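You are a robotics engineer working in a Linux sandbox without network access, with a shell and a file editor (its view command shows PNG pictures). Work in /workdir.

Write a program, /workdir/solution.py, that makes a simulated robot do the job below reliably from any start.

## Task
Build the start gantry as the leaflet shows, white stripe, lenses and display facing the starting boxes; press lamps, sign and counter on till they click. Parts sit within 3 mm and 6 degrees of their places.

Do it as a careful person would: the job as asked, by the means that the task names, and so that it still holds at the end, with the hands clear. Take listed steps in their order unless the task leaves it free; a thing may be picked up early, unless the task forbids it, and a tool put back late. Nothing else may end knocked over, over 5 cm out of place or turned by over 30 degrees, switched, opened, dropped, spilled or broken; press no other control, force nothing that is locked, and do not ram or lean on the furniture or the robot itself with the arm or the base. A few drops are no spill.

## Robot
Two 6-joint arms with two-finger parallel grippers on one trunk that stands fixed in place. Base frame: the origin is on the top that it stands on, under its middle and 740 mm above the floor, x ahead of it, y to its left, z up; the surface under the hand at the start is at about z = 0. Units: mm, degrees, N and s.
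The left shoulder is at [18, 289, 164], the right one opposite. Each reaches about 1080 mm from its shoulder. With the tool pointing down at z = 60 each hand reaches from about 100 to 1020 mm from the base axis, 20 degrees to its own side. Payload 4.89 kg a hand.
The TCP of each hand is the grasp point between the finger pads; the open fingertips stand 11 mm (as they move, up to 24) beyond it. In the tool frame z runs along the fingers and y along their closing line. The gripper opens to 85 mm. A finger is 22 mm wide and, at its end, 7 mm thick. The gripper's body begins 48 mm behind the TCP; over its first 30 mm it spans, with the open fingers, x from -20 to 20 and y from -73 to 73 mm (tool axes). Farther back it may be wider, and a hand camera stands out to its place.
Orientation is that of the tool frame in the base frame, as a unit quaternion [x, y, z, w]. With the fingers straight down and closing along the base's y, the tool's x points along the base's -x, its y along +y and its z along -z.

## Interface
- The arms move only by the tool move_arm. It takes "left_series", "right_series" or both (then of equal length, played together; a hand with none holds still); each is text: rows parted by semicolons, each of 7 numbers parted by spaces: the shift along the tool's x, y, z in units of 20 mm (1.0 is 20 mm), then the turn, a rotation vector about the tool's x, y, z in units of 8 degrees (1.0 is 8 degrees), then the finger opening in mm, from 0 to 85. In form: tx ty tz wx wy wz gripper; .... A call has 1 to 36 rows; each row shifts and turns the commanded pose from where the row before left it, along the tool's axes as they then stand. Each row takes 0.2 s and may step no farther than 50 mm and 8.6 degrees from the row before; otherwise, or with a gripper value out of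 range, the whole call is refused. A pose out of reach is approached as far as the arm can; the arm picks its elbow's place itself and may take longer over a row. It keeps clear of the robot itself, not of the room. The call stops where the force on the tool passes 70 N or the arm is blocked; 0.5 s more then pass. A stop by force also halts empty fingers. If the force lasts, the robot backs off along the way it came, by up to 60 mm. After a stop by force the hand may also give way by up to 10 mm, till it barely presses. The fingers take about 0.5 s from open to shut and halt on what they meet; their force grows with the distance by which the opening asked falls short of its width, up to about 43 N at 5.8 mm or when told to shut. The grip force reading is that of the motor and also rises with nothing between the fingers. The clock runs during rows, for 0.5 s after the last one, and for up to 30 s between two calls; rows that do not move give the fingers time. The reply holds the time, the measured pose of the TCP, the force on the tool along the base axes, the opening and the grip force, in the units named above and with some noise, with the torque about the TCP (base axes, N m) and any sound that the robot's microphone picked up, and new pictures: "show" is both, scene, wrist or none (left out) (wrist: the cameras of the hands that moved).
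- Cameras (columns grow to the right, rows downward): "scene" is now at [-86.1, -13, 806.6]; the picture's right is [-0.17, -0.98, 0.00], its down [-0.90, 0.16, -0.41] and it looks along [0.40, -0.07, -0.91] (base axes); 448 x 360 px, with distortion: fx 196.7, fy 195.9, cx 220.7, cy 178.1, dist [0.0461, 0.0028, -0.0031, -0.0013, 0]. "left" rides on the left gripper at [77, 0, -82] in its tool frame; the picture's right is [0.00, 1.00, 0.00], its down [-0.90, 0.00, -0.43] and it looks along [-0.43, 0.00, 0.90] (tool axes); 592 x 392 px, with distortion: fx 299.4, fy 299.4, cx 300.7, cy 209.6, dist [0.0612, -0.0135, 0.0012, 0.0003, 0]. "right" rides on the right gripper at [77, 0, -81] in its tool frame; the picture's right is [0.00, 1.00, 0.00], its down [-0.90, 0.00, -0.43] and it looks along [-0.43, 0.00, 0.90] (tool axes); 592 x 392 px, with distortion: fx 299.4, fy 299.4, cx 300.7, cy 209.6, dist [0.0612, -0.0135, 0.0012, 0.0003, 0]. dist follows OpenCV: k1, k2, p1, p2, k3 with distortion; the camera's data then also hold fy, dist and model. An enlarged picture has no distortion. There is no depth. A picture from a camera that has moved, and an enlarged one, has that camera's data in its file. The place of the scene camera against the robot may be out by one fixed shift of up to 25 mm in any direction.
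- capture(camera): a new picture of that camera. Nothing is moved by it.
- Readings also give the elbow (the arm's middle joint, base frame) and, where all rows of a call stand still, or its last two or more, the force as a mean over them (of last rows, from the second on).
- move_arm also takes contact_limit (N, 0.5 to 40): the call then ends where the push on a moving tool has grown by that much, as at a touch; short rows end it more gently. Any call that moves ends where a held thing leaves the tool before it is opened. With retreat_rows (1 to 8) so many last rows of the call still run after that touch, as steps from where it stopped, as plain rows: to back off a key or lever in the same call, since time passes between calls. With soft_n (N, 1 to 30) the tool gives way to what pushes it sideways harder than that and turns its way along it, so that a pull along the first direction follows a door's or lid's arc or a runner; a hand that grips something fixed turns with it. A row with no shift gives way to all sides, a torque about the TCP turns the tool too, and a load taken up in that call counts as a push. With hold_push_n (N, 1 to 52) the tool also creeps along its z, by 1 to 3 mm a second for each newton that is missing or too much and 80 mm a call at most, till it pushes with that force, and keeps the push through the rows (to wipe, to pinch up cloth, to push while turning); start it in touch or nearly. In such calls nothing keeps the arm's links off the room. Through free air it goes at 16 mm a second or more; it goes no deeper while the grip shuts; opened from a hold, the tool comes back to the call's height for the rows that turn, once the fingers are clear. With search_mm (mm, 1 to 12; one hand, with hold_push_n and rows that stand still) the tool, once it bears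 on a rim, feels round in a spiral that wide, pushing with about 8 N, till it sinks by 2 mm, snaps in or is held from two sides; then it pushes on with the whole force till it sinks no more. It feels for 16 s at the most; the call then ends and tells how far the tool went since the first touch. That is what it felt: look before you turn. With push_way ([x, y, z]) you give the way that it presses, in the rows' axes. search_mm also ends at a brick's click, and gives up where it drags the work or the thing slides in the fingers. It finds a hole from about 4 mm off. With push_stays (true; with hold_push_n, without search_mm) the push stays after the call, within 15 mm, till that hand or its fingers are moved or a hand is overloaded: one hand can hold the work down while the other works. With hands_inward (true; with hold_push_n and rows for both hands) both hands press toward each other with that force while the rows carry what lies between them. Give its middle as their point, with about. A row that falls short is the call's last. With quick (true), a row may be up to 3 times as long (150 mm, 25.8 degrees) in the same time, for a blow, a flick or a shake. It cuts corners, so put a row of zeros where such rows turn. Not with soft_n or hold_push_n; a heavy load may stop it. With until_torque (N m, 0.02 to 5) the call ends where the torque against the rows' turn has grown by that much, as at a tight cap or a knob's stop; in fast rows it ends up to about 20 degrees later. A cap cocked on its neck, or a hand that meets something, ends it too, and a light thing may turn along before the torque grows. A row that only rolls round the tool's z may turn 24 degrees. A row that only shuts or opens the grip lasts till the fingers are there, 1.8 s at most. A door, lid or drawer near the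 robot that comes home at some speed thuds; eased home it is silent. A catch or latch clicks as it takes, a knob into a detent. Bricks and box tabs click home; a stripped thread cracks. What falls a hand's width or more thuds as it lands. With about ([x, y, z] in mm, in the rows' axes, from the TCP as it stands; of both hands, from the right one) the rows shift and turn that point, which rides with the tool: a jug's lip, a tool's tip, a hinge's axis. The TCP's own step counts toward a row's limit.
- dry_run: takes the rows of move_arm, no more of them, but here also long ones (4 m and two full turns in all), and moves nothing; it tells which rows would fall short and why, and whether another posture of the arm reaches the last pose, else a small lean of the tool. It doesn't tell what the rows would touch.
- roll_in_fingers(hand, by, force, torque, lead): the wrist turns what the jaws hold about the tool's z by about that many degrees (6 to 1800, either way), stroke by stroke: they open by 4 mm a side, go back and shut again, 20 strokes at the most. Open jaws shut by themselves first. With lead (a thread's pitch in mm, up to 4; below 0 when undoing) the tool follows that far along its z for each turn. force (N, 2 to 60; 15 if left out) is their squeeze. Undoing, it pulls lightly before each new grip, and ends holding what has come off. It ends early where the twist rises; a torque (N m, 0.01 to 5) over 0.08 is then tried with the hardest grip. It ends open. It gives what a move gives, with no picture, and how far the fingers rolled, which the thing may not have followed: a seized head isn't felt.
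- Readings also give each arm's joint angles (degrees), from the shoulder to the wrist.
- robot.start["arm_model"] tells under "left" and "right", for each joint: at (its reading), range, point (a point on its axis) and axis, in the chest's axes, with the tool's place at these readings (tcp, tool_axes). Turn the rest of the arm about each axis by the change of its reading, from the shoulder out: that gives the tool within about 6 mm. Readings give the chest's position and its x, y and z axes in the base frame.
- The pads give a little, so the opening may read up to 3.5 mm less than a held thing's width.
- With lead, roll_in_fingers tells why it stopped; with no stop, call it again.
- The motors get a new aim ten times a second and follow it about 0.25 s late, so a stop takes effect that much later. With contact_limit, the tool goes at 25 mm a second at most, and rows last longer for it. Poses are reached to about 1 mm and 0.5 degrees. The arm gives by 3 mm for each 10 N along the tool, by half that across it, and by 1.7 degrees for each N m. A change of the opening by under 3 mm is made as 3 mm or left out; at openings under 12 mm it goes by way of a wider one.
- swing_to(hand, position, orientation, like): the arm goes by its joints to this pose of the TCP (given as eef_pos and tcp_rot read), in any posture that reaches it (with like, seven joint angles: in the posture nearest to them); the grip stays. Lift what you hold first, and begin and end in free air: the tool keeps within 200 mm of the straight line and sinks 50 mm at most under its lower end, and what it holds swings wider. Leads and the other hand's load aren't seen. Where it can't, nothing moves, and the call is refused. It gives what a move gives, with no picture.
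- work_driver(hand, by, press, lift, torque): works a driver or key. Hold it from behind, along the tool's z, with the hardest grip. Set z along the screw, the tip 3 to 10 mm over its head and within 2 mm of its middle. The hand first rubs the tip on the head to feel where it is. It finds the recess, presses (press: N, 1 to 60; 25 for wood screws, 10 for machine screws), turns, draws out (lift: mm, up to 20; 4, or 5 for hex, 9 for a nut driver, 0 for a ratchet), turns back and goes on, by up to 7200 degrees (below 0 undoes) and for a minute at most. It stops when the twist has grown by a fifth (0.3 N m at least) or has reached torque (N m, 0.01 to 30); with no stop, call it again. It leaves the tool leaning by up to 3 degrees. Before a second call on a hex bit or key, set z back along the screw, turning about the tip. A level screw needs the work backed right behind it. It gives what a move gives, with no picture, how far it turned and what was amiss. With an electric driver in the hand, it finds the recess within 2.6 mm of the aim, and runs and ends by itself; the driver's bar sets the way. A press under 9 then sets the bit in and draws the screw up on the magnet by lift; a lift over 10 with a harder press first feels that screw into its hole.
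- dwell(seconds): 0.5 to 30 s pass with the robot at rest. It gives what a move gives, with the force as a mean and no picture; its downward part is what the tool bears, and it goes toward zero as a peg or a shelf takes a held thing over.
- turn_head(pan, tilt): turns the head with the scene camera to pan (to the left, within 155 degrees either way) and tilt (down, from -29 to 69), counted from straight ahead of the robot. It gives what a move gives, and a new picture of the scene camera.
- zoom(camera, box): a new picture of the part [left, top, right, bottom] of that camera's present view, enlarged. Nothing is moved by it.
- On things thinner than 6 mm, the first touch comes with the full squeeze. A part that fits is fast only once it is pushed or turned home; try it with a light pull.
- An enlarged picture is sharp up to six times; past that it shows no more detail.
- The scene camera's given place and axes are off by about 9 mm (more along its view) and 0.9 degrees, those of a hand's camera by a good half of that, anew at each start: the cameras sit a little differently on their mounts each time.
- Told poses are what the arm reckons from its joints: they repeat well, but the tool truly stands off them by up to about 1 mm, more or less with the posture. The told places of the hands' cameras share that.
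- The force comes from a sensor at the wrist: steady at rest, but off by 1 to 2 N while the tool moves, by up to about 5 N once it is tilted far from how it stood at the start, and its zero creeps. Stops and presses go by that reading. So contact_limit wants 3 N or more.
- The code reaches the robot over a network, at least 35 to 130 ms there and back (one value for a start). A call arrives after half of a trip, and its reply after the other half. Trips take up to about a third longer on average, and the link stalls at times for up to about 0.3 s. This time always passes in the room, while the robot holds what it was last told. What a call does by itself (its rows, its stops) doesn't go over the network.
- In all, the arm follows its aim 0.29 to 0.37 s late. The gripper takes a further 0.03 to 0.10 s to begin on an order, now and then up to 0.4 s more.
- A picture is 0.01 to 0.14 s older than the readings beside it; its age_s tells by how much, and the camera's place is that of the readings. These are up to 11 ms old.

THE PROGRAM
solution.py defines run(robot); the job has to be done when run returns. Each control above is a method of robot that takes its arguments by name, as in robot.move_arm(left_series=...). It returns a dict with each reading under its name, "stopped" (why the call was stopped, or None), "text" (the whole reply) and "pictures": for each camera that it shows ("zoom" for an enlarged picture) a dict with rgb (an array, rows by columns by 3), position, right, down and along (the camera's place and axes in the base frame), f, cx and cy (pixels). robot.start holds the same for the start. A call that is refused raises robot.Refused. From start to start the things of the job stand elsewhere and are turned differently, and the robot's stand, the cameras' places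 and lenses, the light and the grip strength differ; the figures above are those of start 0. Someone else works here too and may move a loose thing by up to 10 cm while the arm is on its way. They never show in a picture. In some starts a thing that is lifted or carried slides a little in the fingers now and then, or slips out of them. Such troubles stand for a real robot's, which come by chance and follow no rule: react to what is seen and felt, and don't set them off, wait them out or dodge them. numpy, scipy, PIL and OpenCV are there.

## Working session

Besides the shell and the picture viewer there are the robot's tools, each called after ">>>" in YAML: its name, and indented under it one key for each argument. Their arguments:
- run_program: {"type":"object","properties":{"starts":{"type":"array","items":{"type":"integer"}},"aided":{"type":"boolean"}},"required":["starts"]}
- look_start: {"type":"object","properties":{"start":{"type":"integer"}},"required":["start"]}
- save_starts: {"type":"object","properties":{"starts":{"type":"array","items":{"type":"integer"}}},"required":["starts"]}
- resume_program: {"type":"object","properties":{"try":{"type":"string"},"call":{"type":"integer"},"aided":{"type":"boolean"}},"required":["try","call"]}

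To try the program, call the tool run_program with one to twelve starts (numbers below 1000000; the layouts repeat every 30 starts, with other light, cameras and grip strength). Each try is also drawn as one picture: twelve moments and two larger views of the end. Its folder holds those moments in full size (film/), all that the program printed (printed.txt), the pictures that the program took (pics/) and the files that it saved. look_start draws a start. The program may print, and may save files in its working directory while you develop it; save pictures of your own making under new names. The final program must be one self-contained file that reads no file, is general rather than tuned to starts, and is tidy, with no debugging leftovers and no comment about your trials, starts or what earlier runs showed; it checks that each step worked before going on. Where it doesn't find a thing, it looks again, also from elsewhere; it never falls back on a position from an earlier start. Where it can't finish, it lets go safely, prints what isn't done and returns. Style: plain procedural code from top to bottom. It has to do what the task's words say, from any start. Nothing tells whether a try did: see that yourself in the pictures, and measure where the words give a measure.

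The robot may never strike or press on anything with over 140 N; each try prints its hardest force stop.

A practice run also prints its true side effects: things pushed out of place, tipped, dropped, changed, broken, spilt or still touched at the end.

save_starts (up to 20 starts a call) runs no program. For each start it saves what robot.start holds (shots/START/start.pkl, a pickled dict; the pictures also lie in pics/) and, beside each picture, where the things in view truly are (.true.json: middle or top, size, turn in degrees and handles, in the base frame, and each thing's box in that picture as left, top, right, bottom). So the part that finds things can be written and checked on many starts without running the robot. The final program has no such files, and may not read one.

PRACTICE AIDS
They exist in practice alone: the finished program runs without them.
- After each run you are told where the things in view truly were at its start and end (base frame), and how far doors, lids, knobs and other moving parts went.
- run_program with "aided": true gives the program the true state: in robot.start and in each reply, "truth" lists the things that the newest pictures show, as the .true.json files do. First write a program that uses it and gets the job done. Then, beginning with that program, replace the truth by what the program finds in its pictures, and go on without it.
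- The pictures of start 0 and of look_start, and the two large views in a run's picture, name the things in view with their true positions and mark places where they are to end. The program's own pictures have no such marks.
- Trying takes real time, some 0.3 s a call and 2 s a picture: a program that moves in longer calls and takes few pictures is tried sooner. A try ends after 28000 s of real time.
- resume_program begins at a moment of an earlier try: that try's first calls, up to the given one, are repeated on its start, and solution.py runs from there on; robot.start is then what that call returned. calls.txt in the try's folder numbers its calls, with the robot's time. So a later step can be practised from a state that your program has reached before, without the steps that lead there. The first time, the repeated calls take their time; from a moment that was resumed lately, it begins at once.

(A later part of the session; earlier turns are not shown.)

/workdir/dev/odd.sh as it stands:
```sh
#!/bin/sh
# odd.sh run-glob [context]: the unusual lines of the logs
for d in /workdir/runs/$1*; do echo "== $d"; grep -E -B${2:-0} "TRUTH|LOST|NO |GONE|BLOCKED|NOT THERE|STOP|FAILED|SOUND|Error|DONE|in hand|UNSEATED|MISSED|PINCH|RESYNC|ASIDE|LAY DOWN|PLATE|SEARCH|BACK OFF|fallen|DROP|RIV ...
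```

```bash
cd /workdir && sh dev/odd.sh 030 0 14 | cut -c1-150; grep -E "NO LOWER|HUB|SHOVE" runs/030*/log.txt | cut -c1-200
```

```text
== /workdir/runs/030_start45
  TRUTH #91 312s yellow start lamp [190.0, 99.0, 54.0] -30.0 2 off 7
  TRUTH #92 314s yellow start lamp [190.0, 100.0, 29.0] -30.0 3 off 7
NO FLOOR
ASIDE yellow lamp
  TRUTH #93 321s yellow start lamp [190.0, -51.0, 50.0] -30.0 5 off 10
  in hand yellow lamp #93 0.91 [4.1 1. ] 24.1
  TRUTH #94 325s yellow start lamp [189.0, -51.0, 54.0] -30.0 4 off 6
  TRUTH #95 327s yellow start lamp [190.0, -51.0, 29.0] -30.0 4 off 7
NO FLOOR
  TRUTH #96 335s yellow start lamp [190.0, -140.0, 50.0] -90.0 7 off 10
  TRUTH #97 337s yellow start lamp [189.0, -140.0, 26.0] -90.0 5 off 9
NO FLOOR
  TRUTH #98 345s yellow start lamp [339.0, 70.0, 51.0] -150.0 4 off 9
  TRUTH #99 347s yellow start lamp [340.0, 71.0, 26.0] -150.0 4 off 9
== /workdir/runs/030_start60
  TRUTH #71 230s red start lamp [220.0, 71.0, 16.0] 150.0 0 off 5
MISSED green lamp 0.0
  TRUTH #81 281s green start lamp [448.0, -33.0, 13.0] -177.0 90 off 99
  fallen #86 3 [(736, 0.91, 1)] [447.1 -34.   11.9] [ 0.03  1.   -0.  ]
  TRUTH #95 368s green start lamp [309.0, 71.0, 54.0] -28.0 90 off 5
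  in hand green lamp #95 0.85 [0.5 3.7] 24.0
  in hand lap counter #125 0.94 [12.8 51.6] 54.0
  TRUTH #126 547s purple lap counter [490.0, 61.0, 55.0] 180.0 52 off 12
  in hand lap counter #126 0.99 [15.  57.9] 54.0
NO ROOM over
ASIDE lap counter
  TRUTH #127 556s purple lap counter [491.0, -109.0, 61.0] 150.0 84 off 5
  in hand lap counter #127 0.98 [2.7 0.2] 54.0
  fallen #134 3 [(946, 0.94, 1)] [ 490.5 -108.4    9.8] [0.01 1.   0.01]
== /workdir/runs/030_start61
  in hand barrier #35 0.85 [2.6 0.1] 12.0
  TRUTH #91 293s green start lamp [323.0, 97.0, 13.0] 84.0 90 off 67
GONE green lamp #91
  TRUTH #92 299s green start lamp [312.0, 121.0, 13.0] 81.0 90 off 99
  TRUTH #108 361s green start lamp [340.0, 101.0, 16.0] 150.0 0 off 5
  TRUTH #118 404s chequered sign [249.0, 101.0, 49.0] 0.0 101 off 6
RESYNC 2.7 [-0.4, 0.7, -1.4]
  in hand lap counter #126 0.99 [5.4 2.9] 54.0
RIVAL red lamp #158 [(5, 0.52), (122, 0.91), (76, 0.76)] [3.5 1. ]
RIVAL green lamp #175 [(-8, 0.47), (129, 0.94), (77, 0.77)] [4.5 1.1]
DONE 739.5 0
== /workdir/runs/030_start62
  TRUTH #29 70s striped barrier [487.0, -172.0, 17.0] -27.0 0 off 68
GONE barrier #29
  in hand barrier #36 0.89 [2.5 5.2] 12.0
RESYNC 2.9 [0.6, 0.7, 0.4]
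DONE 701.5 0
== /workdir/runs/030_start63
  TRUTH #76 238s yellow start lamp [486.0, -42.0, 53.0] -41.0 90 off 5
RESYNC 2.6 [0.3, 0.2, 0.7]
   SEARCH  [-2.2 -0.2  1.3] 7.6 
  in hand lap counter #172 0.87 [2.5 0.7] 18.1
DONE 670.5 0
== /workdir/runs/030_start64
  in hand barrier #45 0.85 [3.5 0.2] 12.0
RESYNC 3.3 [-0.3, -0.9, -0.7]
NO PLAN sign [ 147. -502.    6.]
  TRUTH #108 371s purple lap counter [281.0, -515.0, 11.0] -2.0 90 off 91
GONE lap counter #108
  TRUTH #109 376s purple lap counter [272.0, -514.0, 11.0] -2.0 90 off 99
STOP right 0.4 [ 272. -526.   67.] stopped in row 5 (right hand): the held thing left the tool; the commanded pose is now the measured one []
  in hand lap counter #114 0.61 [16.1 30.9] 5.6
ASIDE lap counter
LAY DOWN lap counter
LOST lap counter [ 272. -515.   80.] head pan, tilt: [-24.1, 60.5]
  fallen #120 3 [(1219, 0.97, 1)] [ 271.2 -514.1   10.6] [ 0.    1.   -0.01]
STOP right 47.8 [ 324. -536.   78.] stopped in row 19 (right hand): the held thing left the tool; the commanded pose is now the measured one []
LOST lap counter [ 322. -523.   66.] stopped in row 19 (right hand): the held thing left the tool
== /workdir/runs/030_start65
  TRUTH #29 65s green start lamp [63.0, -96.0, 11.0] -83.0 90 off 99
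   SEARCH  it sank and bears again, or is held fro [-1.6  0.9  1.6] 0.6 
RESYNC 3.1 [-0.3, -0.4, 0.8]
   SEARCH  it sank and bears again, or is held fro [-1.5  1.2 -1. ] 1.5 
  TRUTH #77 256s red start lamp [190.0, 40.0, 16.0] -120.0 0 off 5
  TRUTH #91 319s yellow start lamp [310.0, 10.0, 16.0] -119.0 0 off 5
BACK OFF right [329.  99.  54.] -2.6 [-35.   0.   0.] 6
NO PLAN sign [ 258. -433.    8.]
  TRUTH #107 406s purple lap counter [431.0, -170.0, 18.0] 180.0 0 off 5
  in hand sign #120 0.99 [2.7 2.9] 54.1
NO FLOOR
ASIDE sign
STOP right 0.4 [ 206. -196.   72.] stopped in row 5 (right hand): the held thing left the tool; the commanded pose is now the measured one []
LOST beam [ 206. -201.   56.] stopped in row 5 (right hand): the held thing left the tool;
== /workdir/runs/030_start67
  TRUTH #59 151s tyre stack [359.0, -445.0, 17.0] 76.0 0 off 59
GONE tyre stack #59
   SEARCH  [0.6 0.2 1. ] 8.4 
RIVAL green lamp #172 [(22, 0.58), (115, 0.91), (97, 0.84)] [2.6 0.4]
DONE 688.8 0
== /workdir/runs/030_start68
  in hand sign #112 1.0 [2.8 1.9] 53.9
  in hand lap counter #127 1.0 [3.6 0.4] 53.9
RIVAL red lamp #159 [(-3, 0.49), (116, 0.91), (73, 0.76)] [3.2 3.1]
   SEARCH  [ 0.2 -0.2  0.9] 7.9 
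RIVAL yellow lamp #169 [(4, 0.51), (121, 0.93), (73, 0.76)] [3.1 3. ]
RIVAL green lamp #178 [(1, 0.5), (120, 0.92), (88, 0.81)] [3.5 0.9]
RIVAL lap counter #196 [(-23, 0.41), (122, 0.99), (119, 0.98)] [  3.4 179.8]
DONE 794.1 0
== /workdir/runs/030_start69
  TRUTH #91 314s green start lamp [277.0, -230.0, 13.0] -133.0 90 off 66
GONE green lamp #91
NO FLOOR
ASIDE sign
RESYNC 3.0 [-1.0, 1.2, 3.9]
RESYNC 2.9 [-0.9, 0.6, -1.4]
  fallen #185 3 [(2084, 0.92, 0)] [ 490.5 -499.2   24. ] [ 0. -0.  1.]
DONE 790.9 0
runs/030_start45/log.txt:HUB right [ 430. -370.   60.] [428. 152. 263.]
```

```bash
cd /workdir && grep -n -B8 -A32 "TRUTH #91 312s" runs/030_start45/log.txt | cut -c1-170; echo; grep -n -B14 -A8 "fallen #185" runs/030_start69/log.txt | cut -c1-170;  echo; grep -n -B6 -A10 "RIVAL lap counter #196" runs/030_start68/log.txt | cut -c1-170
```

```text
28-  seated #65 tyre stack 0.89 0.8 0.1
29-take red lamp r #68 [141.  -9.  12.] 0.98 0.1 1.7 tilt 1 
30-  set down [ 0.3  0.1 -1.5] [303. 148.  15.] tilt 1
31-take red lamp r #75 [310. 159.  13.] 0.97 1.0 2.6 tilt 3 
32-  set down [0.6 0.3 0. ] [183.  -2.  15.] tilt 1
33-take red lamp r #82 [191.  11.  13.] 0.96 0.2 0.8 tilt 44 
34-  set down [ 0.1 -0.5 -0.9] [309. 158.   2.] tilt 44
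35-take yellow lamp r #89 [229.  77.  13.] 0.68 2.8 3.8 tilt 44 
36:  TRUTH #91 312s yellow start lamp [190.0, 99.0, 54.0] -30.0 2 off 7
37-  TRUTH #92 314s yellow start lamp [190.0, 100.0, 29.0] -30.0 3 off 7
38-  set down [ 0.4 -0.1  7.8] [191. 102.   2.] tilt 44
39-NO FLOOR
40-ASIDE yellow lamp
41-  TRUTH #93 321s yellow start lamp [190.0, -51.0, 50.0] -30.0 5 off 10
42-  in hand yellow lamp #93 0.91 [4.1 1. ] 24.1
43-  TRUTH #94 325s yellow start lamp [189.0, -51.0, 54.0] -30.0 4 off 6
44-  TRUTH #95 327s yellow start lamp [190.0, -51.0, 29.0] -30.0 4 off 7
45-  set down [-0.1 -0.1  7.1] [191. -48.   2.] tilt 46
46-NO FLOOR
47-  TRUTH #96 335s yellow start lamp [190.0, -140.0, 50.0] -90.0 7 off 10
48-  TRUTH #97 337s yellow start lamp [189.0, -140.0, 26.0] -90.0 5 off 9
49-  set down [0.  0.3 9.2] [ 192. -140.    2.] tilt 49
50-NO FLOOR
51-  TRUTH #98 345s yellow start lamp [339.0, 70.0, 51.0] -150.0 4 off 9
52-  TRUTH #99 347s yellow start lamp [340.0, 71.0, 26.0] -150.0 4 off 9
53-  set down [0.4 0.  9.1] [341.  68.   2.] tilt 49
54-NO FLOOR
55-LAY DOWN yellow lamp
56-  TRUTH #100 366s yellow start lamp [190.0, 100.0, 13.0] -90.0 90 off 99
57-  try #101 yellow lamp [190. 102.  14.] 0.89 [(202, 1.0), (184, 1.0), (120, 0.74)]
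58-spot yellow lamp [190. 102.  14.] 0.89 [(202, 1.0), (184, 1.0), (120, 0.74)]
59-  fallen #105 3 [(716, 0.92, 1)] [190.1 100.4  11.3] [-0.03  1.   -0.  ]
60-  TRUTH #106 405s yellow start lamp [225.0, 55.0, 13.0] -98.0 90 off 57
61-GONE yellow lamp #106
62-  try #108 yellow lamp [225.  55.  16.] 0.92 [(188, 1.0), (188, 1.0), (122, 0.81)]
63-spot yellow lamp [225.  55.  16.] 0.92 [(188, 1.0), (188, 1.0), (122, 0.81)]
64-  fallen #112 3 [(608, 0.9, 1)] [225.3  54.7  11.3] [ 0.    1.   -0.01]
65-take yellow lamp r #113 [225.  55.  11.] 0.94 0.2 1.7 tilt 30 
66-  set down [-0.1  0.3 -0.1] [192. 129.   2.] tilt 60
67-take green lamp r #120 [472. 128.  12.] 0.95 0.8 1.9 tilt 15 
68-  set down [-0.6 -0.3 -0.9] [183.  28.  15.] tilt 15

66-  support #164 0.91 [-0.1 -0.3 -0.1] 0.0
67-   lower [0.4 0.4 1.4] 7.3 
68-   press 25 [1.  0.4 0.2] 14.5 snap
69-  seated #165 red lamp 0.93 0.2 0.4
70-take yellow lamp r #168 [281. -80.  15.] 0.95 0.1 0.4 tilt 1 seat
71-  support #172 0.92 [-0.1 -0.2 -0.1] 0.0
72-   lower [ 0.5 -0.2  1.3] 9.0 
73-   press 25 [ 0.5 -0.2  0.2] 15.5 snap
74-  seated #173 yellow lamp 0.94 0.4 0.4
75-take green lamp r #176 [401. -80.  15.] 0.94 0.2 0.7 tilt 1 seat
76-  support #180 0.96 [ 0.  -0.2  0. ] 0.0
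77-   lower [1.1 0.2 0.9] 7.7 
78-   press 25 [ 1.   0.2 -0. ] 18.2 snap
79-  seated #181 green lamp 0.92 0.7 0.4
80:  fallen #185 3 [(2084, 0.92, 0)] [ 490.5 -499.2   24. ] [ 0. -0.  1.]
81-take sign r #186 [ 490. -500.   24.] 0.96 0.3 0.2 tilt 0 seat
82-  support #190 0.59 [-0.2 -0.   0. ] 0.0
83-   lower [ 0.5 -0.6  1.7] 7.4 
84-   press 25 [ 0.7 -0.4  0.6] 15.4 snap
85-  seated #191 sign 0.97 0.7 0.3
86-take lap counter r #194 [ 491. -650.   18.] 0.96 0.5 0.8 tilt 1 seat
87-  support #198 0.77 [ 0.2 -0.1 -0. ] 0.0
88-   lower [0.5 0.1 1.1] 6.4 

79-  seated #186 green lamp 0.93 0.4 0.5
80-take sign r #189 [ 430. -259.   24.] 0.94 0.7 0.2 tilt 0 seat
81-  support #193 0.88 [-0.1 -0.1 -0. ] 0.0
82-   lower [0.4 0.2 0.9] 7.5 
83-   press 25 [ 0.8  0.3 -0.3] 15.3 snap
84-  seated #194 sign 0.96 0.4 0.3
85:RIVAL lap counter #196 [(-23, 0.41), (122, 0.99), (119, 0.98)] [  3.4 179.8]
86-take lap counter r #198 [ 430. -411.   18.] 0.97 1.2 1.2 tilt 0 seat
87-  support #202 0.88 [0.2 0.1 0. ] -0.0
88-   lower [ 0.7 -0.1  1. ] 4.9 
89-   press 25 [ 1.1 -0.1 -0.1] 15.2 snap
90-  seated #203 lap counter 0.99 0.8 0.2
91-  seated #204 barrier 0.88 0.6 0.5
92-  seated #205 barrier 0.89 0.9 0.4
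93-  seated #206 tyre stack 0.85 0.5 0.0
94-  seated #207 tyre stack 0.85 0.5 0.0
95-  seated #208 tower 0.7 0.3 0.7
```

```bash
cd /workdir && cat dev/show.py dev/lib.py dev/f2.py; cat src/20_kit.py
```

```text
exec(open('/workdir/dev/lib.py').read())
# show.py run cols scale n n n  (n with 'o' suffix: overlay beliefs)
r=run_data(sys.argv[1]); ims=[]; sc=float(sys.argv[3])
for a in sys.argv[4:]:
    v=run_view(r,int(a.rstrip('o')))
    im=draw(v,believed(v) if a.endswith('o') else [],sc); cv2.putText(im,a,(3,14),0,0.5,(255,255,0),1); ims.append(im)
sheet(ims,int(sys.argv[2]))
import glob,json,pickle,time,sys,os
for _f in sorted(glob.glob('/workdir/src/[1-8]*.py')): exec(compile(open(_f).read(),_f,'exec'))
from PIL import Image
np.set_printoptions(suppress=True,precision=2,linewidth=160)
def shot_of(png):
    j=json.load(open(png[:-4]+'.json')); j['rgb']=np.array(Image.open(png).convert('RGB')); return j
def sheet(ims,cols=2,name='/tmp/a.png'):
    h=max(i.shape[0] for i in ims); w=max(i.shape[1] for i in ims)
    ims=[np.pad(i,((0,h-i.shape[0]),(0,w-i.shape[1]),(0,0))) for i in ims]
    while len(ims)%cols: ims.append(ims[0]*0)
    Image.fromarray(np.vstack([np.hstack(ims[i:i+cols]) for i in range(0,len(ims),cols)])).save(name)
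def draw(v,items,sc=1):
    im=cv2.resize(v['rgb'],None,fx=sc,fy=sc,interpolation=cv2.INTER_CUBIC)
    for m,T in items:
        k=match_edges(v,m,T,1)
        if k:
            ok=(k['weight']>0)&(np.abs(edge_misses(k,T))<max(.5,1.2/k['scale']))
            for u,w in zip(project(v,carry(T,k['points']))[0],ok):
                cv2.circle(im,tuple(np.round((u+.5)*sc-.5).astype(int).tolist()),1,(255,0,255) if w else (0,255,255),-1)
    return im
def view_of(png,err=np.eye(4),gains=np.ones(3),opening=85):
    shot=shot_of(png); rgb=shot['rgb']
    if 'dist' in shot:
        matrix = np.array([[shot["f"], 0, shot["cx"] - 0.5], [0, shot.get("fy", shot["f"]), shot["cy"] - 0.5], [0, 0, 1]])
        even = np.array([[shot["f"], 0, shot["cx"] - 0.5], [0, shot["f"], shot["cy"] - 0.5], [0, 0, 1]])
        rgb = cv2.undistort(rgb, matrix, np.array(shot["dist"]), None, even)
    told=frame(shot["position"],Rotation.from_matrix(np.array([shot["right"], shot["down"], shot["along"]]).T).as_matrix())
    v={"rgb": rgb, "f": shot["f"], "centre": np.array([shot["cx"], shot["cy"]]) - 0.5, "told": told,"pose": told @ err,"tool": told @ inverse(LENS),"gains":gains}
    v['hand']=[(fingers(opening),v['tool'])]; add_gradients(v); v['blind']=np.zeros(rgb.shape[:2],bool); return v
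def survey_data(n):
    f=sorted(glob.glob(f'/workdir/runs/01[01]_start{n}/survey.pkl'))[-1]; d=pickle.load(open(f,'rb'))
    for v in d['views']+[z[2] for z in d['zooms']]:
        v['hand']=[(fingers(85),v['tool'])]; add_gradients(v)
        v['blind']=behind_arms({'aim':{'right':v['tool'],'left':rest_frames('left')[0]}},v)|(cv2.dilate((v['rgb'].max(2)==0).astype(np.uint8),np.ones((5,5)))>0)*(v['f']<400)
    return d
STARTS=[0,1,2,3,4,5,6,9,10,12,14,16,18,19]
SHAPES={'barrier':BARRIER,'tyre':TYRE,'tower':TOWER,'beam':BEAM,'red':LAMPS[0],'yellow':LAMPS[1],'green':LAMPS[2],'sign':SIGN,'counter':COUNTER}
def short(name):
    for k in ('barrier','tyre','tower','beam','sign','counter'):
        if k in name: return k
    if 'lamp' in name: return name.split()[0]
def true_pose(th):
    k=short(th['name']); m=SHAPES[k]
    R=turn('z',th['yaw'])@turn('x',{'sign':100.6}.get(k,90) if th['tilt']>45 else 0)
    return frame(np.array(th['centre'])-R@((m['low']+m['high'])/2),R)
def pose_error(kd,T,T0):
    c=np.linalg.norm(carry(T,kd['middle'])-carry(T0,kd['middle']))
    a=min(np.linalg.norm(rotation_vector((T[:3,:3]@turn('z',360*i/kd['turns'])).T@T0[:3,:3])) for i in range(kd['turns']))
    return c,a
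def run_data(d):
    d=sorted(glob.glob(f'/workdir/runs/{d}*'))[-1] if '/' not in d else d
    r=pickle.load(open(d+'/room.pkl','rb')); r['dir']=d
    r['pngs']=sorted([f for f in glob.glob(d+'/pics/*.png') if not os.path.basename(f).startswith('000')],key=lambda f:int(os.path.basename(f).split('_')[0]))
    return r
def run_view(r,k):
    m=r['meta'][k-1]; v=view_of(r['pngs'][k-1]); assert np.allclose(v['told'],m['told'],atol=0.01)
    v.update(m); v['hand']=[(fingers(m['opening']),m['tool'])]; v['blind']=behind_arms({'aim':m['aim']},v); return v
KINDS={k['name']:k for k in SHAPES.values()}
def believed(v): return [(KINDS[n],v['tool']@ih if h==v['camera'] else T) for n,T,h,ih,s in v['parts'] if T is not None]
exec(open('/workdir/dev/lib.py').read())
def job_from(d,k):
    r=run_data(d); m=r['meta'][k-1]
    job={'plate':m['plate'],'mat':r['mat'],'heights':r['heights'].copy(),'aim':m['aim'],'parts':[{'kind':KINDS[n],'pose':T,'hand':h,'seated':s,'failed':[],'in_hand':ih} for n,T,h,ih,s in m['parts']]}
    map_room(job); return job
if __name__=='__main__':
  job=job_from('016_start4',100); part=[p for p in job['parts'] if p['kind'] is SIGN][0]
  print(job['mat'],plan_to_drag(job,part)); i,j=cells(middle_of(part)); print(job['near'][i-12:i+10:2,j-20:j+10:2].astype(int))


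# ---------------------------------------------------------------- the kit
# A part's frame: x to the right, z up, origin in the middle of its underside; its front faces -y.

MAT, PLATE_TOP = 2.0, 14.0


def plate_shape():
    solids = [solid(oblong(300, 120), -12, 0, "dark", rounding=2)]
    patches = [patch(oblong(7.16, 7.12, (i - 11.5) * 7.16, 27.8 + (j - 1) * 7.12), 0, "pale")
               for i in range(24) for j in range(3) if (i + j) % 2 == 0]
    for s in (-1, 1):
        solids += peg(oblong(14, 14, s * 128, 28), 0, 22, 2.5) + peg(disc(9, s * 128, -36), 0, 20, 2)
        solids += peg(disc(6, s * 98, 32), 0, 8, 1.5) + peg(disc(6, s * 98, -32), 0, 8, 1.5)
        patches += [patch(oblong(2, 29, s * x, -20.6), 0, "pale") for x in (17.7, 65.1)]
        patches += [patch(oblong(47.4, 2, s * 41.4, -6), 0, "pale")]
    return shape(solids, patches)


def barrier_shape():
    solids = []
    for k, (a, b) in enumerate(itertools.pairwise([-50, -24, -8, 8, 24, 50])):
        foot, ridge = oblong(20, b - a, 0, (a + b) / 2), oblong(12, b - a, 0, (a + b) / 2)
        colour = "pale" if k % 2 else "red"
        solids += [solid(foot, 0, 9, colour), solid(foot, 9, 14.5, colour, top=ridge, rims=(False, False)),
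                   solid(ridge, 14.5, 30, colour, rims=(False, True))]
    return shape(solids)


def tyre_shape():
    solids = [solid(disc(25.6), 0.8, 9.2, "dark", rims=(True, False)), solid(disc(25.6), 10.8, 19.2, "pale"),
              solid(disc(25.6), 20.8, 29.2, "dark"), solid(disc(25.6), 29.2, 30, "dark", top=disc(22), rims=(False, False)),
              solid(disc(22), 0, 0.8, "dark", top=disc(25.6), rims=(False, False))]
    return shape(solids, [patch(disc(9.6), 29, "dark"), patch(disc(9.6), -1, "dark", UNDER)])


def tower_shape():
    solids = [solid(oblong(24, 24), low, high, "lattice", rounding=0.8) for low, high in ((0, 26), (115, 120))]
    solids += [solid(oblong(23, 23), 26, 115, "lattice", rounding=1.8, rims=(False, False))]
    return shape(solids + peg(oblong(12, 12), 120, 136, 2.5))


def beam_shape():
    solids = [solid(oblong(280, 24), 0, 20, "blue")] + peg(oblong(30, 8, 85), 20, 27, 1.5)
    for x in (-102, -68, -34, 0, 34):
        solids += peg(oblong(8, 8, x), 20, 27, 1.5)
    patches = [patch(oblong(12.5, 12.5, x), h, "any", side) for x in (-128, 128) for h, side in ((20, TOP), (0, UNDER))]
    return shape(solids, patches + [patch(oblong(225, 14, 0, 10), 12, "pale", FRONT)])


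def lamp_shape(colour):
    solids = [solid(oblong(24, 18), 0, 27, colour, rounding=1),
              solid(disc(20.3, 0, 15), 9, 13, "any", place=FRONT, rims=(False, True))]
    return shape(solids, [patch(oblong(9, 9), 0, "any", UNDER), patch(disc(18, 0, 15), 13, "any", FRONT), *seam(24, 18, 8)])


def sign_shape():
    solids = [solid(oblong(54, 16), 0, 13, "pale", rounding=1),
              solid(oblong(54, 4), 13, 45, "pale", rounding=0.5, rims=(False, True))]
    patches = [patch(oblong(7.43, 7.24, (i - 3) * 7.43, 29.4 + (j - 1.5) * 7.24), 2, "dark", side)
               for i in range(7) for j in range(4) if (i + j) % 2 == 0 for side in (FRONT, BACK)]
    return shape(solids, patches + [patch(oblong(9, 9, x), 0, "any", UNDER) for x in (-17, 17)])


def counter_shape():
    patches = [patch(oblong(30.5, 9), 0, "any", UNDER), patch(oblong(48, 22, 0, 18.3), 9, "any", FRONT),
               patch(oblong(44, 17.8, 0, 18.3), 9, "any", FRONT), *seam(54, 18, 8)]
    return shape([solid(oblong(54, 18), 0, 32, "purple", rounding=1)], patches)


def kind(name, model, colours, turns, rests, usual, bulk, grips, last_grips, peg_height):
    """All that is known of a sort of part.

    colours: those that tell it from the table. turns: how often it looks the same in a turn about z.
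    rests: the other ways than upright in which it can lie, as (axis, turn, moves that it takes to stand it up);
    counting upright, the first so many are usual. bulk: boxes (width, depth, y, low, high) round it.
    grips: (closing axis, width, middle); the first last_grips of them serve to put it in its place.
    """
    bulk = [solid(oblong(w, d, 0, y), low, high, "any") for w, d, y, low, high in bulk]
    return {**model, "name": name, "colours": colours, "turns": turns, "usual": usual, "peg": peg_height,
            "rests": [np.eye(3)] + [turn(*rest[:2]) for rest in rests], "ranks": [0] + [rest[2] for rest in rests],
            "bulk": bulk, "skin": skin_points(bulk, 9), "grips": grips, "last_grips": last_grips,
            "middle": (model["low"] + model["high"]) / 2, "radius": np.linalg.norm(model["high"] - model["low"]) / 2}


BOX_RESTS = [("x", 90, 1), ("x", -90, 1), ("y", 90, 1), ("y", -90, 1), ("x", 180, 2)]
PLATE = plate_shape()
PLATE_PRINT = {"solids": PLATE["solids"][1:] + [solid(oblong(172, 22, 0, 27.8), -1, 0, "pale")], "patches": PLATE["patches"]}
BARRIER = kind("barrier", barrier_shape(), ["red"], 2, [("y", 101, 2), ("x", 90, 1), ("x", 180, 2)], 1,
               [(20, 100, 0, 0, 14.5), (12, 100, 0, 14.5, 30)],
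               [("x", 12, (0, y, 23.5)) for y in (0, -16, 16, -34, 34)] + [("z", 30, (0, y, 15)) for y in (0, -25, 25)], 5, 8)
TYRE = kind("tyre stack", tyre_shape(), ["dark"], 12, [("y", 90, 1)], 1, [(26, 26, 0, 0, 30)],
            [("y", 26, (0, 0, 19))], 1, 20)
TOWER = kind("tower", tower_shape(), ["lattice"], 4, [("y", 90, 1)], 1, [(24, 24, 0, 0, 120), (12, 12, 0, 120, 136)],
             [("y", 24, (0, 0, z)) for z in (108, 70, 20)], 1, 22)
BEAM = kind("beam", beam_shape(), ["blue"], 1, [("x", 90, 2), ("x", -90, 2), ("x", 180, 2), ("y", 90, 1), ("y", -90, 1)], 1,
            [(280, 24, 0, 0, 20), (210, 8, 0, 20, 27)],
            [("y", 24, (x, 0, 12)) for x in (0, -20, 20, -45, 45, -75, 75)] + [("z", 27, (x, 0, 13.5)) for x in (0, -34, 34, 85)], 5, 16)
LAMPS = [kind(colour + " lamp", lamp_shape(colour), [colour], 1, BOX_RESTS, 2, [(24, 22, -2, 0, 27)],
              [("y", 22, (0, -2, 16)), ("x", 24, (0, 0, 13.5)), ("z", 27, (0, 0, 13.5))], 1, 7)
         for colour in ("red", "yellow", "green")]
SIGN = kind("sign", sign_shape(), ["pale", "dark"], 2, [("x", 100.6, 1), ("y", 90, 1)], 2,
            [(54, 16, 0, 0, 13), (54, 4, 0, 13, 45)], [("y", 16, (0, 0, 12)), ("x", 54, (0, 0, 10))], 1, 7)
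COUNTER = kind("lap counter", counter_shape(), ["purple"], 1, BOX_RESTS, 2, [(54, 18, 0, 0, 32)],
               [("y", 18, (0, 0, 19)), ("x", 54, (0, 0, 14)), ("z", 32, (0, 0, 16))], 1, 7)

# The leaflet's steps: what goes where in the plate's frame. What goes on the beam is pressed on.
STEPS = [(BARRIER, (-98, 0, 0)), (BARRIER, (98, 0, 0)), (TYRE, (-128, -36, 0)), (TYRE, (128, -36, 0)),
         (TOWER, (-128, 28, 0)), (TOWER, (128, 28, 0)), (BEAM, (0, 28, 120)),
         (LAMPS[0], (-34, 28, 140)), (LAMPS[1], (0, 28, 140)), (LAMPS[2], (34, 28, 140)),
         (SIGN, (-85, 28, 140)), (COUNTER, (85, 28, 140))]
PRESSED = [*LAMPS, SIGN, COUNTER]
```

```bash
cd /workdir && cat src/65_find.py
```

```text
# ---------------------------------------------------------------- finding parts

def ramp(x, zero, one):
    return np.clip((x - zero) / (one - zero), 0, 1).astype(np.float32)


def colour_maps(view):
    """For each colour of the kit and of the table, how much each pixel is of it (0 to 1)."""
    h, s, v = cv2.split(cv2.cvtColor((view["rgb"] * view["gains"] / 255).astype(np.float32), cv2.COLOR_RGB2HSV))
    hues = {"red": (0, 10, 0.53), "yellow": (48, 10, 0.55), "green": (139, 11, 0.57), "blue": (222, 14, 0.45),
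            "purple": (263, 14, 0.36), "mat": (156, 18, 0.24), "wood": (22, 14, 0.13)}
    maps = {name: ramp(np.abs(wrap(h - hue)), half + 6, half) * ramp(s, least - 0.05, least + 0.05) * ramp(v, 0.06, 0.14)
            for name, (hue, half, least) in hues.items()}
    maps["mat"] *= 1 - maps["green"]
    maps["dark"] = ramp(v, 0.35, 0.26) * np.maximum(ramp(s, 0.36, 0.26), ramp(v, 0.16, 0.1)) * (1 - maps["wood"])
    maps["pale"] = ramp(s, 0.31, 0.22) * ramp(v, 0.26, 0.35) * (1 - maps["wood"])
    mesh = 2 * int(5 * view["f"] / view["pose"][2, 3]) + 1
    maps["lattice"] = cv2.morphologyEx(maps["pale"], cv2.MORPH_CLOSE, np.ones((mesh, mesh)))
    return maps


def outlines(view, model, T):
    """Outlines (pixels) and colours of a model's pieces, the farthest first."""
    eye = carry(inverse(T), view["pose"][:3, 3])
    pieces = sorted(model["solids"], key=lambda s: -np.linalg.norm(s["corners"].mean(0) - eye))
    pieces += [p for p in model["patches"] if (eye - p["corners"][0]) @ p["normal"] > 0]
    pixels, depth = project(view, carry(T, np.vstack([p["corners"] for p in pieces])))
    cuts = np.cumsum([len(p["corners"]) for p in pieces])
    return [(pixels[cut - len(p["corners"]):cut], p["colour"]) for p, cut in zip(pieces, cuts)
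            if depth[cut - len(p["corners"]):cut].max() > 10]


def covered(view, things, grow):
    """Mask of the pixels that these (model, frame) pairs cover, grown by so many pixels."""
    mask = np.zeros(view["rgb"].shape[:2], np.uint8)
    for model, T in things:
        for pixels, _ in outlines(view, model, T):
            fill(mask, pixels, 1)
    return cv2.dilate(mask, np.ones((2 * grow + 1,) * 2, np.uint8)) > 0


def at_height(view, pixel, height):
    """The point at this height that a pixel shows."""
    ray = view["pose"][:3, :3] @ [*(pixel - view["centre"]) / view["f"], 1]
    return view["pose"][:3, 3] + ray * (height - view["pose"][2, 3]) / min(ray[2], -0.05)


def resting(kind, axes, x, y, floor=MAT):
    """Frame of a part that lies turned by axes with its middle over x, y."""
    middle = axes @ kind["middle"]
    return frame([x - middle[0], y - middle[1], floor - (kind["corners"] @ axes[2]).min()], axes)


def middle_of(part):
    return carry(part["pose"], part["kind"]["middle"])


def table_depth(view):
    """For each pixel, how far ahead (x) its line of sight meets the table."""
    rows, columns = np.indices(view["rgb"].shape[:2])
    rays = np.dstack([columns - view["centre"][0], rows - view["centre"][1], np.full(rows.shape, view["f"])])
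    rays = rays @ view["pose"][:3, :3].T
    return view["pose"][0, 3] + rays[..., 0] * view["pose"][2, 3] / np.maximum(-rays[..., 2], 1)


def telling(job, view, maps, grow, fallen):
    """For each colour, the pixels in which no known thing or wide surface could account for it or be in the way."""
    clear = ~(covered(view, view["hand"] + in_sight(job)[1:], grow) | view["blind"])
    masks = dict.fromkeys(maps, clear)
    plate, radius = covered(view, [(PLATE, job["plate"])], grow), 36 * view["f"] / view["pose"][2, 3]
    foreign = (maps["mat"] + maps["wood"] < 0.5) & ~plate & ~covered(view, view["hand"], grow)
    cores = cv2.distanceTransform(np.uint8(foreign), cv2.DIST_L2, 5) > radius
    narrow = clear & (cv2.distanceTransform(np.uint8(~cores), cv2.DIST_L2, 5) > radius + 2)
    masks["pale"] = masks["lattice"] = narrow & ~covered(view, [(PLATE_PRINT, job["plate"])], grow)
    masks["dark"] = masks["pale"] if fallen else narrow & ~plate
    return masks


def seeds(job, view, maps, masks, kind):
    """Pixels round which there is a spot of a kind's colours; behind the mat, where the leaflets stand, only amid wood."""
    scale = view["f"] / view["pose"][2, 3]
    key = sum(maps[name] * masks[name] for name in kind["colours"])
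    if "dark" in kind["colours"]:
        key = np.where(covered(view, [(PLATE, job["plate"])], 2), 2.5 * maps["pale"] * masks["pale"], key)
    if job["mat"] is not None:
        key *= (table_depth(view) < job["mat"][1] + 45) | (cv2.GaussianBlur(maps["wood"], (0, 0), 20 * scale) > 0.3)
    spots = cv2.GaussianBlur(key, (0, 0), 6 * scale) - cv2.GaussianBlur(key, (0, 0), 26 * scale)
    found = []
    while spots.max() > 0.3 and len(found) < 12:
        row, column = np.unravel_index(spots.argmax(), spots.shape)
        found.append(np.array([column, row], float))
        cv2.circle(spots, (int(column), int(row)), int(max(24, 0.6 * kind["radius"]) * scale), 0, -1)
    return found


def colour_pattern(view, kind, T, names):
    """Weights that ask for a part's colours where it shows at T and for others round it; and their corner."""
    pieces = outlines(view, kind, T)
    pixels = np.vstack([p for p, _ in pieces])
    corner = np.floor(pixels.min(0)).astype(int) - 4
    labels = np.zeros((np.ceil(pixels.max(0)).astype(int) + 5 - corner)[::-1], np.uint8)
    for pixels, colour in pieces:
        fill(labels, pixels - corner, names.index(colour) + 1 if colour in names else 9)
    ring = (cv2.dilate(labels, np.ones((7, 7), np.uint8)) > 0) & (labels == 0)
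    pattern = np.dstack([(labels == k + 1) - 0.5 * ring * (name in kind["colours"]) for k, name in enumerate(names)])
    return (pattern / np.abs(pattern).sum()).astype(np.float32), corner


def colour_guesses(view, maps, masks, kind, rests, seed, slack, floor):
    """Ways in which a part may lie near a pixel, going by colours: (likeness, frame), the likeliest first."""
    names = sorted({p["colour"] for p in kind["solids"] + kind["patches"]} - {"any"})
    slack, rim = int(slack * view["f"] / np.linalg.norm(at_height(view, seed, 20) - view["pose"][:3, 3])), 400
    image = np.pad(np.dstack([(2 * maps[name] - 1) * masks[name] for name in names]), ((rim, rim), (rim, rim), (0, 0)))

    def best_shift(axes, pixel, slack):
        height = carry(resting(kind, axes, 0, 0, floor), kind["middle"])[2]
        T = resting(kind, axes, *at_height(view, pixel, height)[:2], floor)
        pixels, depth = project(view, carry(T, kind["corners"]))
        if depth.min() < 40 or not inside(view, pixels, -rim).all():
            return -1, axes, pixel, None
        pattern, corner = colour_pattern(view, kind, T, names)
        (left, top), (rows, columns) = np.maximum(corner + rim - slack, 0), np.add(pattern.shape[:2], 2 * slack)
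        window = image[top:top + rows, left:left + columns]
        if window.shape[:2] != (rows, columns):
            return -1, axes, pixel, None
        _, likeness, _, best = cv2.minMaxLoc(cv2.matchTemplate(window, pattern, cv2.TM_CCORR))
        pixel = pixel + best - slack
        return likeness, axes, pixel, resting(kind, axes, *at_height(view, pixel, height)[:2], floor)

    rough = []
    for rest in rests:
        span = 360 // kind["turns"] if abs(rest[2, 2]) > 0.99 else 360
        tries = [best_shift(turn("z", yaw) @ rest, seed, slack) for yaw in range(0, span, 15)]
        rough += [t for i, t in enumerate(tries) if t[0] >= max(0.1, tries[i - 1][0], tries[(i + 1) % len(tries)][0])]
    guesses = []
    for best in sorted(rough, key=lambda t: -t[0])[:5 * len(rests) if kind["radius"] < 40 else 4]:
        for step in (7, 3.5, 2, 1)[:1 + int(np.log2(kind["radius"] / 15))]:
            best = max((best_shift(turn("z", a) @ best[1], best[2], 4 + slack // 6) for a in (0, -step, step)), key=lambda t: t[0])
        guesses.append((best[0], best[3]))
    guesses.sort(key=lambda guess: -guess[0])
    return [guess for guess in guesses if guess[0] > max(0.3, guesses[0][0] - 0.2)]


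def floors(job, kind, point, fallen):
    """The heights on which a part may lie at a point: what falls onto the plate may come to rest on the barriers."""
    over_plate = (np.abs(carry(inverse(job["plate"]), point)[:2]) < [170, 90]).all()
    return (MAT, PLATE_TOP + BARRIER["high"][2]) if fallen and over_plate and kind["radius"] > 50 else (MAT,)


def shrunk(view, scale):
    """A view at a smaller size."""
    rgb = cv2.resize(view["rgb"], None, fx=scale, fy=scale, interpolation=cv2.INTER_AREA)
    blind = cv2.resize(view["blind"].astype(np.uint8), rgb.shape[1::-1], interpolation=cv2.INTER_NEAREST) > 0
    return {**view, "rgb": rgb, "blind": blind, "f": view["f"] * scale, "centre": (view["centre"] + 0.5) * scale - 0.5}


def on_floor(job, view, wood, kind, T):
    """A frame moved along the line of sight till the part rests on the plate, the mat, or the wood that shows round it."""
    body = covered(view, [(kind, T)], 4)
    ring = covered(view, [(kind, T)], 9) & ~body
    floor = MAT * (1 - np.clip(1.3 * wood[ring].mean(), 0, 1)) if ring.any() else MAT
    middle = carry(T, kind["middle"])
    ray, lowest = middle - view["pose"][:3, 3], carry(T, kind["corners"])[:, 2].min()
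    if (np.abs(carry(inverse(job["plate"]), middle + ray / ray[2] * (PLATE_TOP - lowest))[:2]) < [150, 60]).all():
        floor = PLATE_TOP
    return shifted(T, ray / ray[2] * (floor - lowest))


def refit(views, kind, T, others, propped=False):
    """Fit a part that lies flat, or may be propped up: the balance of evidence, the share of edges found, and its frame."""
    tilt = max(1, 70 / kind["radius"])
    rough, fine = [6, 6, 0.05, 0.05, 0.05, 6], [2, 2, 0.15, tilt, tilt, 3]
    if propped:
        T = fit(views, kind, T, [8, 8, 8, 10, 10, 8], (6, 4.5), others)[0]
        rough = fine = [6, 6, 6, 8, 8, 6]
    T = fit(views, kind, T, rough, (3, 1.9, 1.2), others)[0]
    T, found, matches = fit(views, kind, T, fine, (2, 1.3, 0.9, 0.7), others)
    return sum((m["counts"] * (2 * m["hit"] - 1)).sum() for m in matches), found, T


def close_guesses(job, view, kind, rests, near, fallen):
    """Fit every way in which a part may lie near a point of an enlarged view; the best first."""
    scale = view["f"] / np.linalg.norm(near - view["pose"][:3, 3])
    small = shrunk(view, min(1, max(1, 40 / kind["radius"]) / scale))
    maps = colour_maps(small)
    masks = telling(job, small, maps, 1, fallen)
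    frames = []
    for floor in floors(job, kind, near, fallen):
        rough = colour_guesses(small, maps, masks, kind, rests, project(small, near)[0], 0.65 * kind["radius"] - 5, floor)
        frames += [on_floor(job, small, maps["wood"], kind, T) if floor == MAT else T for _, T in rough]
    fits = [refit([view], kind, T, in_sight(job), free) for T in frames for free in {False, fallen}]
    return sorted(fits, key=lambda guess: -guess[0])


def in_sight(job, without=None):
    """Models and frames of all known things that may hide a part."""
    return [(PLATE, job["plate"]), (MAST_SHAPE, TOP)] + [(part["kind"], part["pose"]) for part in standing(job, without)]


def twins(kind, T):
    """The frames in which a part looks just as in T."""
    return [T @ frame(axes=turn("z", 360 * k / kind["turns"])) for k in range(kind["turns"])]


def apart(kind, a, b):
    """Distance and angle between two frames of a part."""
    cosine = max((np.trace(T[:3, :3].T @ b[:3, :3]) - 1) / 2 for T in twins(kind, a))
    angle = np.degrees(np.arccos(np.clip(a[:3, 2] @ b[:3, 2] if kind["turns"] > 4 else cosine, -1, 1)))
    return np.linalg.norm(carry(a, kind["middle"]) - carry(b, kind["middle"])), angle


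def believe(part, guesses):
    """Keep the best of the (evidence, share found, frame) guesses as a part's pose, and its rivals beside it."""
    kept = []
    for guess in sorted(guesses, key=lambda guess: -guess[0]):
        if all(apart(part["kind"], guess[2], other[2])[1] > 20 for other in kept):
            kept.append(guess)
    part["guesses"] = [guess for guess in kept[:4] if guess[0] > kept[0][0] - 150]
    part.update(pose=part["guesses"][0][2], sought=False)


def certain(part):
    return len(part["guesses"]) < 2 or part["guesses"][0][0] - part["guesses"][1][0] > 70


def without(job, part):
    return {**job, "parts": [other for other in job["parts"] if other is not part]}


def restudy(job, hand, part, open_minded=False):
    """Measure a loose part anew from where the hand is. False if it does not show where it was.

    With open_minded, another way for it to lie is believed if it fits clearly better.
    """
    kind = part["kind"]
    view = look(job, hand, carry(part["pose"], kind["corners"]), 10 + 0.3 * kind["radius"] * open_minded)
    if view is None:
        return False
    fits = [refit([view], kind, T, in_sight(job, part)) for _, _, T in part["guesses"]]
    guesses = [(old[0] + new[0], *new[1:]) for old, new in zip(part["guesses"], fits)]
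    if open_minded:
        rests = [kind["rests"][k] for k in {rest_of(kind, part["pose"]), *range(kind["usual"])}]
        rivals = close_guesses(without(job, part), view, kind, rests, middle_of(part), False)
        if rivals and rivals[0][0] > max(evidence for evidence, _, _ in fits) + 50:
            DBG("RIVAL", kind["name"], pic(job), [(int(g[0]), round(g[1], 2)) for g in fits + rivals[:2]], np.round(apart(kind, rivals[0][2], part["pose"]), 1))
            guesses = rivals
    if max(found for _, found, _ in guesses) < 0.55:
        return False
    believe(part, guesses)
    return True


def forget(part, fallen=False):
    if part["pose"] is not None:
        part["last"] = middle_of(part)
    part.update(pose=None, hand=None, seated=False, fallen=part["fallen"] or fallen)


def check_parts(job, view, maps):
    """Forget each loose part whose colours a view does not show in its place."""
    for part in standing(job):
        kind = part["kind"]
        pixels, depth = project(view, carry(part["pose"], kind["corners"]))
        if part["seated"] or depth.min() < 60 or not inside(view, pixels, 6).all():
            continue
        unknown = covered(view, view["hand"] + in_sight(job, part), 2) | view["blind"]
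        body = covered(view, [(kind, part["pose"])], 0)
        shown = body & ~unknown
        if shown.sum() > 0.5 * body.sum() and sum(maps[c] for c in kind["colours"])[shown].mean() < 0.35:
            forget(part)


def spot_parts(job, hand, view, maps, any_way):
    """Look in a whole view for the parts that are missing; with any_way, also for such as have fallen over."""
    for kind in [BEAM, COUNTER, BARRIER, *LAMPS, SIGN, TYRE, TOWER]:
        missing = [part for part in job["parts"] if part["kind"] is kind and part["pose"] is None]
        if not missing:
            continue
        fallen = any(part["fallen"] for part in missing)
        rests = kind["rests"] if any_way or fallen else kind["rests"][:kind["usual"]]
        masks = telling(job, view, maps, 2, fallen)
        rough = [colour_guesses(view, maps, masks, kind, rests, seed, 8 + 0.55 * kind["radius"], floor)
                 for seed in seeds(job, view, maps, masks, kind) for floor in floors(job, kind, at_height(view, seed, 30), fallen)]
        tried = []
        for likeness, T in sorted((guesses[0] for guesses in rough if guesses), key=lambda guess: -guess[0]):
            near = carry(T, kind["middle"])
            if not missing or len(tried) == 5 or likeness < (0.3 if fallen else 0.45):
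                break
            if any(np.linalg.norm(place - near) < 20 for place in tried + [middle_of(p) for p in standing(job)]):
                continue
            tried.append(near)
            close = look(job, hand, carry(T, kind["corners"]), 12 + 0.1 * kind["radius"])
            guesses = close_guesses(job, close, kind, rests, near, fallen) if close else []
            if fallen: DBG("  try", pic(job), kind["name"], near.round(), round(likeness, 2), [(int(g[0]), round(g[1], 2)) for g in guesses[:3]])
            if guesses and np.greater(guesses[0][:2], (20, 0.55) if fallen else (50, 0.62)).all():
                DBG("spot", kind["name"], near.round(), round(likeness, 2), [(int(g[0]), round(g[1], 2)) for g in guesses[:3]])
                missing.sort(key=lambda part: 1e4 if part["last"] is None else np.linalg.norm(part["last"] - near))
                believe(missing.pop(0), guesses)


# ---------------------------------------------------------------- the room round the kit

def carve(job, view, maps):
    """Lower the heights that unknown things may have, wherever a view sees past them onto the bare table."""
    hand = covered(view, view["hand"], 3) | view["blind"]
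    table = maps["mat"] + maps["wood"] > 0.5
    white_or_kit = (maps["pale"] > 0.5) | covered(view, in_sight(job), 4)
    bare = (table | white_or_kit & (table_depth(view) < job["mat"][1])).astype(np.uint8)
    bare = cv2.morphologyEx(cv2.morphologyEx(bare, cv2.MORPH_CLOSE, np.ones((5, 5))), cv2.MORPH_OPEN, np.ones((9, 9)))
    for level in (MAT, 15, 30, 50, 75, 110):
        if level < view["pose"][2, 3] - 60:
            free = on_plane(view, np.float32(bare * ~hand), frame([0, 0, level]), *GRID) > 0.9
            job["heights"][free] = np.minimum(job["heights"][free], level)


def map_room(job):
    """From the carved heights, what the hand and the arm have to stay above.

    Behind the mat stand the leaflets, which lean back, and behind them the wall.
    """
    x, y = np.meshgrid(*GRID, indexing="ij")
    heights, (front, back, right, _) = job["heights"], job["mat"]
    for part in standing(job):
        outline = np.zeros(x.shape, np.uint8)
        fill(outline, np.column_stack(cells(carry(part["pose"], part["kind"]["corners"]))[::-1]), 1)
        heights[cv2.dilate(outline, np.ones((5, 5))) > 0] = MAT
    heights[(np.hypot(x - 60, np.abs(y) - 420) < 170) | (np.hypot(x, y) < 150)] = MAT
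    heights = np.where((x > back) & (heights >= UNSEEN), 900, heights)
    heights[(heights <= MAT) & ((x < front) | (x > back) | (y < right))] = 0
    for row in np.flatnonzero(GRID[0] > back):
        heights[row] = np.minimum(heights[row], heights[row - 1] + 2.3 * CELL)
    heights[x > back + 200] = 900
    job["near"] = cv2.dilate(heights, np.ones((3, 3)))
    job["round"] = cv2.dilate(heights, cv2.getStructuringElement(cv2.MORPH_ELLIPSE, (15, 15)))


def scan(job, hand, any_way=False):
    """Take a whole view, and bring the parts' places and the map of the room up to date with it."""
    view = look(job, hand)
    maps = colour_maps(view)
    check_parts(job, view, maps)
    spot_parts(job, hand, view, maps, any_way)
    if job["mat"] is not None:
        carve(job, view, maps)
        map_room(job)
    return view, maps


def heading_of(way):
    return np.degrees(np.arctan2(way[1], way[0]))


def overlook(job, hand, target, distance, slopes=(0, 15, 30), yaws=None):
    """Bring a camera over a point, at the first of these slopes and headings that the arm can reach."""
    if yaws is None:
        yaws = heading_of(np.subtract(target[:2], [60, -420 * SIDE[hand]])) + np.array([0, 45, -45, 90, -90, 135, -135, 180])
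    return any(travel(job, hand, facing(target, distance + more, yaw, slope), 85)
               for slope in slopes for more in (0, 70) for yaw in yaws)


def mat_edges(shots):
    """Front, back, right and left edge of the green mat, from whole views and their colours."""
    mat = np.any([on_plane(view, maps["mat"], frame([0, 0, MAT]), *GRID) > 0.5 for view, maps in shots], 0)
    xs, ys = (steps[counts > 0.4 * counts.max()] for steps, counts in zip(GRID, (mat.sum(1), mat.sum(0))))
    return xs.min(), xs.max(), ys.min(), ys.max()


def survey(job):
    """Look over the whole table: for the parts, the mat, and what else stands there."""
    x, y = job["plate"][:2, 3]
    shots = []
    for dx, dy in ((-110, 230), (120, 230), (120, -170), (-60, -170), (-120, 20), (60, 20)):
        if any(travel(job, "right", facing([x + dx + more, y + dy, 0], 430, 0, 0), 85) for more in (0, 40, 80)):
            shots.append(scan(job, "right"))
    job["mat"] = mat_edges(shots)
    for view, maps in shots:
        carve(job, view, maps)
    map_room(job)


def search(job, kind):
    """Look for missing parts round where they were, then from ever other places: longest for those of a kind."""
    def wanted():
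        return [p for p in job["parts"] if p["pose"] is None and (p["kind"] is kind or not p["sought"])]

    x, y = job["plate"][:2, 3]
    places = [part["last"][:2] for part in wanted() if part["last"] is not None]
    places += [(x + dx, y + dy) for dx, dy in ((0, 0), (-220, -280), (-220, 0), (-220, 280), (0, 300), (170, 300),
                                               (140, 0), (170, -250), (0, -250))]
    for hand, distance, slopes in (("right", 340, (0, 15, 30)), ("right", 330, (35, -25)), ("left", 380, (10, 30))):
        for place in places:
            if not wanted():
                return
            use_hand(job, hand)
            if overlook(job, hand, [*place, 0], distance, slopes):
                scan(job, hand, any_way=True)
        for part in wanted():
            part.update(fallen=True, sought=True)


def look_aslant(job, hand, part, toward):
    """Bring a camera to look at a part slantwise, toward a heading."""
    return (overlook(job, hand, middle_of(part), 250, (40, 28), [toward])
            or overlook(job, hand, middle_of(part), 250, (-22,), [toward + 180]))


def study_fallen(job, hand, part):
    """Measure a part that may lie anyhow, propped on something too, in views from several sides."""
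    kind, views, guesses = part["kind"], [], part["guesses"]
    others = without(job, part)
    for toward in (0, 120, 240, 60, 300):
        if len(views) < 3 and look_aslant(job, hand, part, toward):
            views.append(look(job, hand, carry(part["pose"], kind["corners"]), 18))
            guesses = guesses + close_guesses(others, views[-1], kind, kind["rests"], middle_of(part), True)[:5]
    fits = [refit(views, kind, T, in_sight(others), True) for _, _, T in guesses]
    if views:
        believe(part, fits)
        DBG("  fallen", pic(job), len(views), [(int(g[0]), round(g[1], 2), rest_of(kind, g[2])) for g in part["guesses"]], middle_of(part).round(1), part["pose"][2, :3].round(2))
    if part["guesses"][0][1] < 0.5:
        forget(part)


def inspect(job, hand, part):
    """Look at a loose part from near by, and from its ends till it is clear which way round it lies."""
    across = heading_of(part["pose"][:3, 0]) + np.array([90, -90, 60, -60, 120, -120])
    if part["kind"] is BEAM and overlook(job, hand, middle_of(part), 330, yaws=across) or overlook(job, hand, middle_of(part), 300):
        scan(job, hand)
        if part["pose"] is None or not (part["fallen"] or restudy(job, hand, part, open_minded=True)):
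            forget(part)
            scan(job, hand, any_way=True)
    if part["pose"] is not None and part["fallen"]:
        study_fallen(job, hand, part)
    for angle in (0, 180, 50, 230, -50, 130):
        if part["pose"] is None or certain(part):
            break
        way = part["pose"][:3, 2] if abs(part["pose"][2, 2]) < 0.7 else part["pose"][:3, 1]
        if look_aslant(job, hand, part, heading_of(way) + angle):
            restudy(job, hand, part)
```

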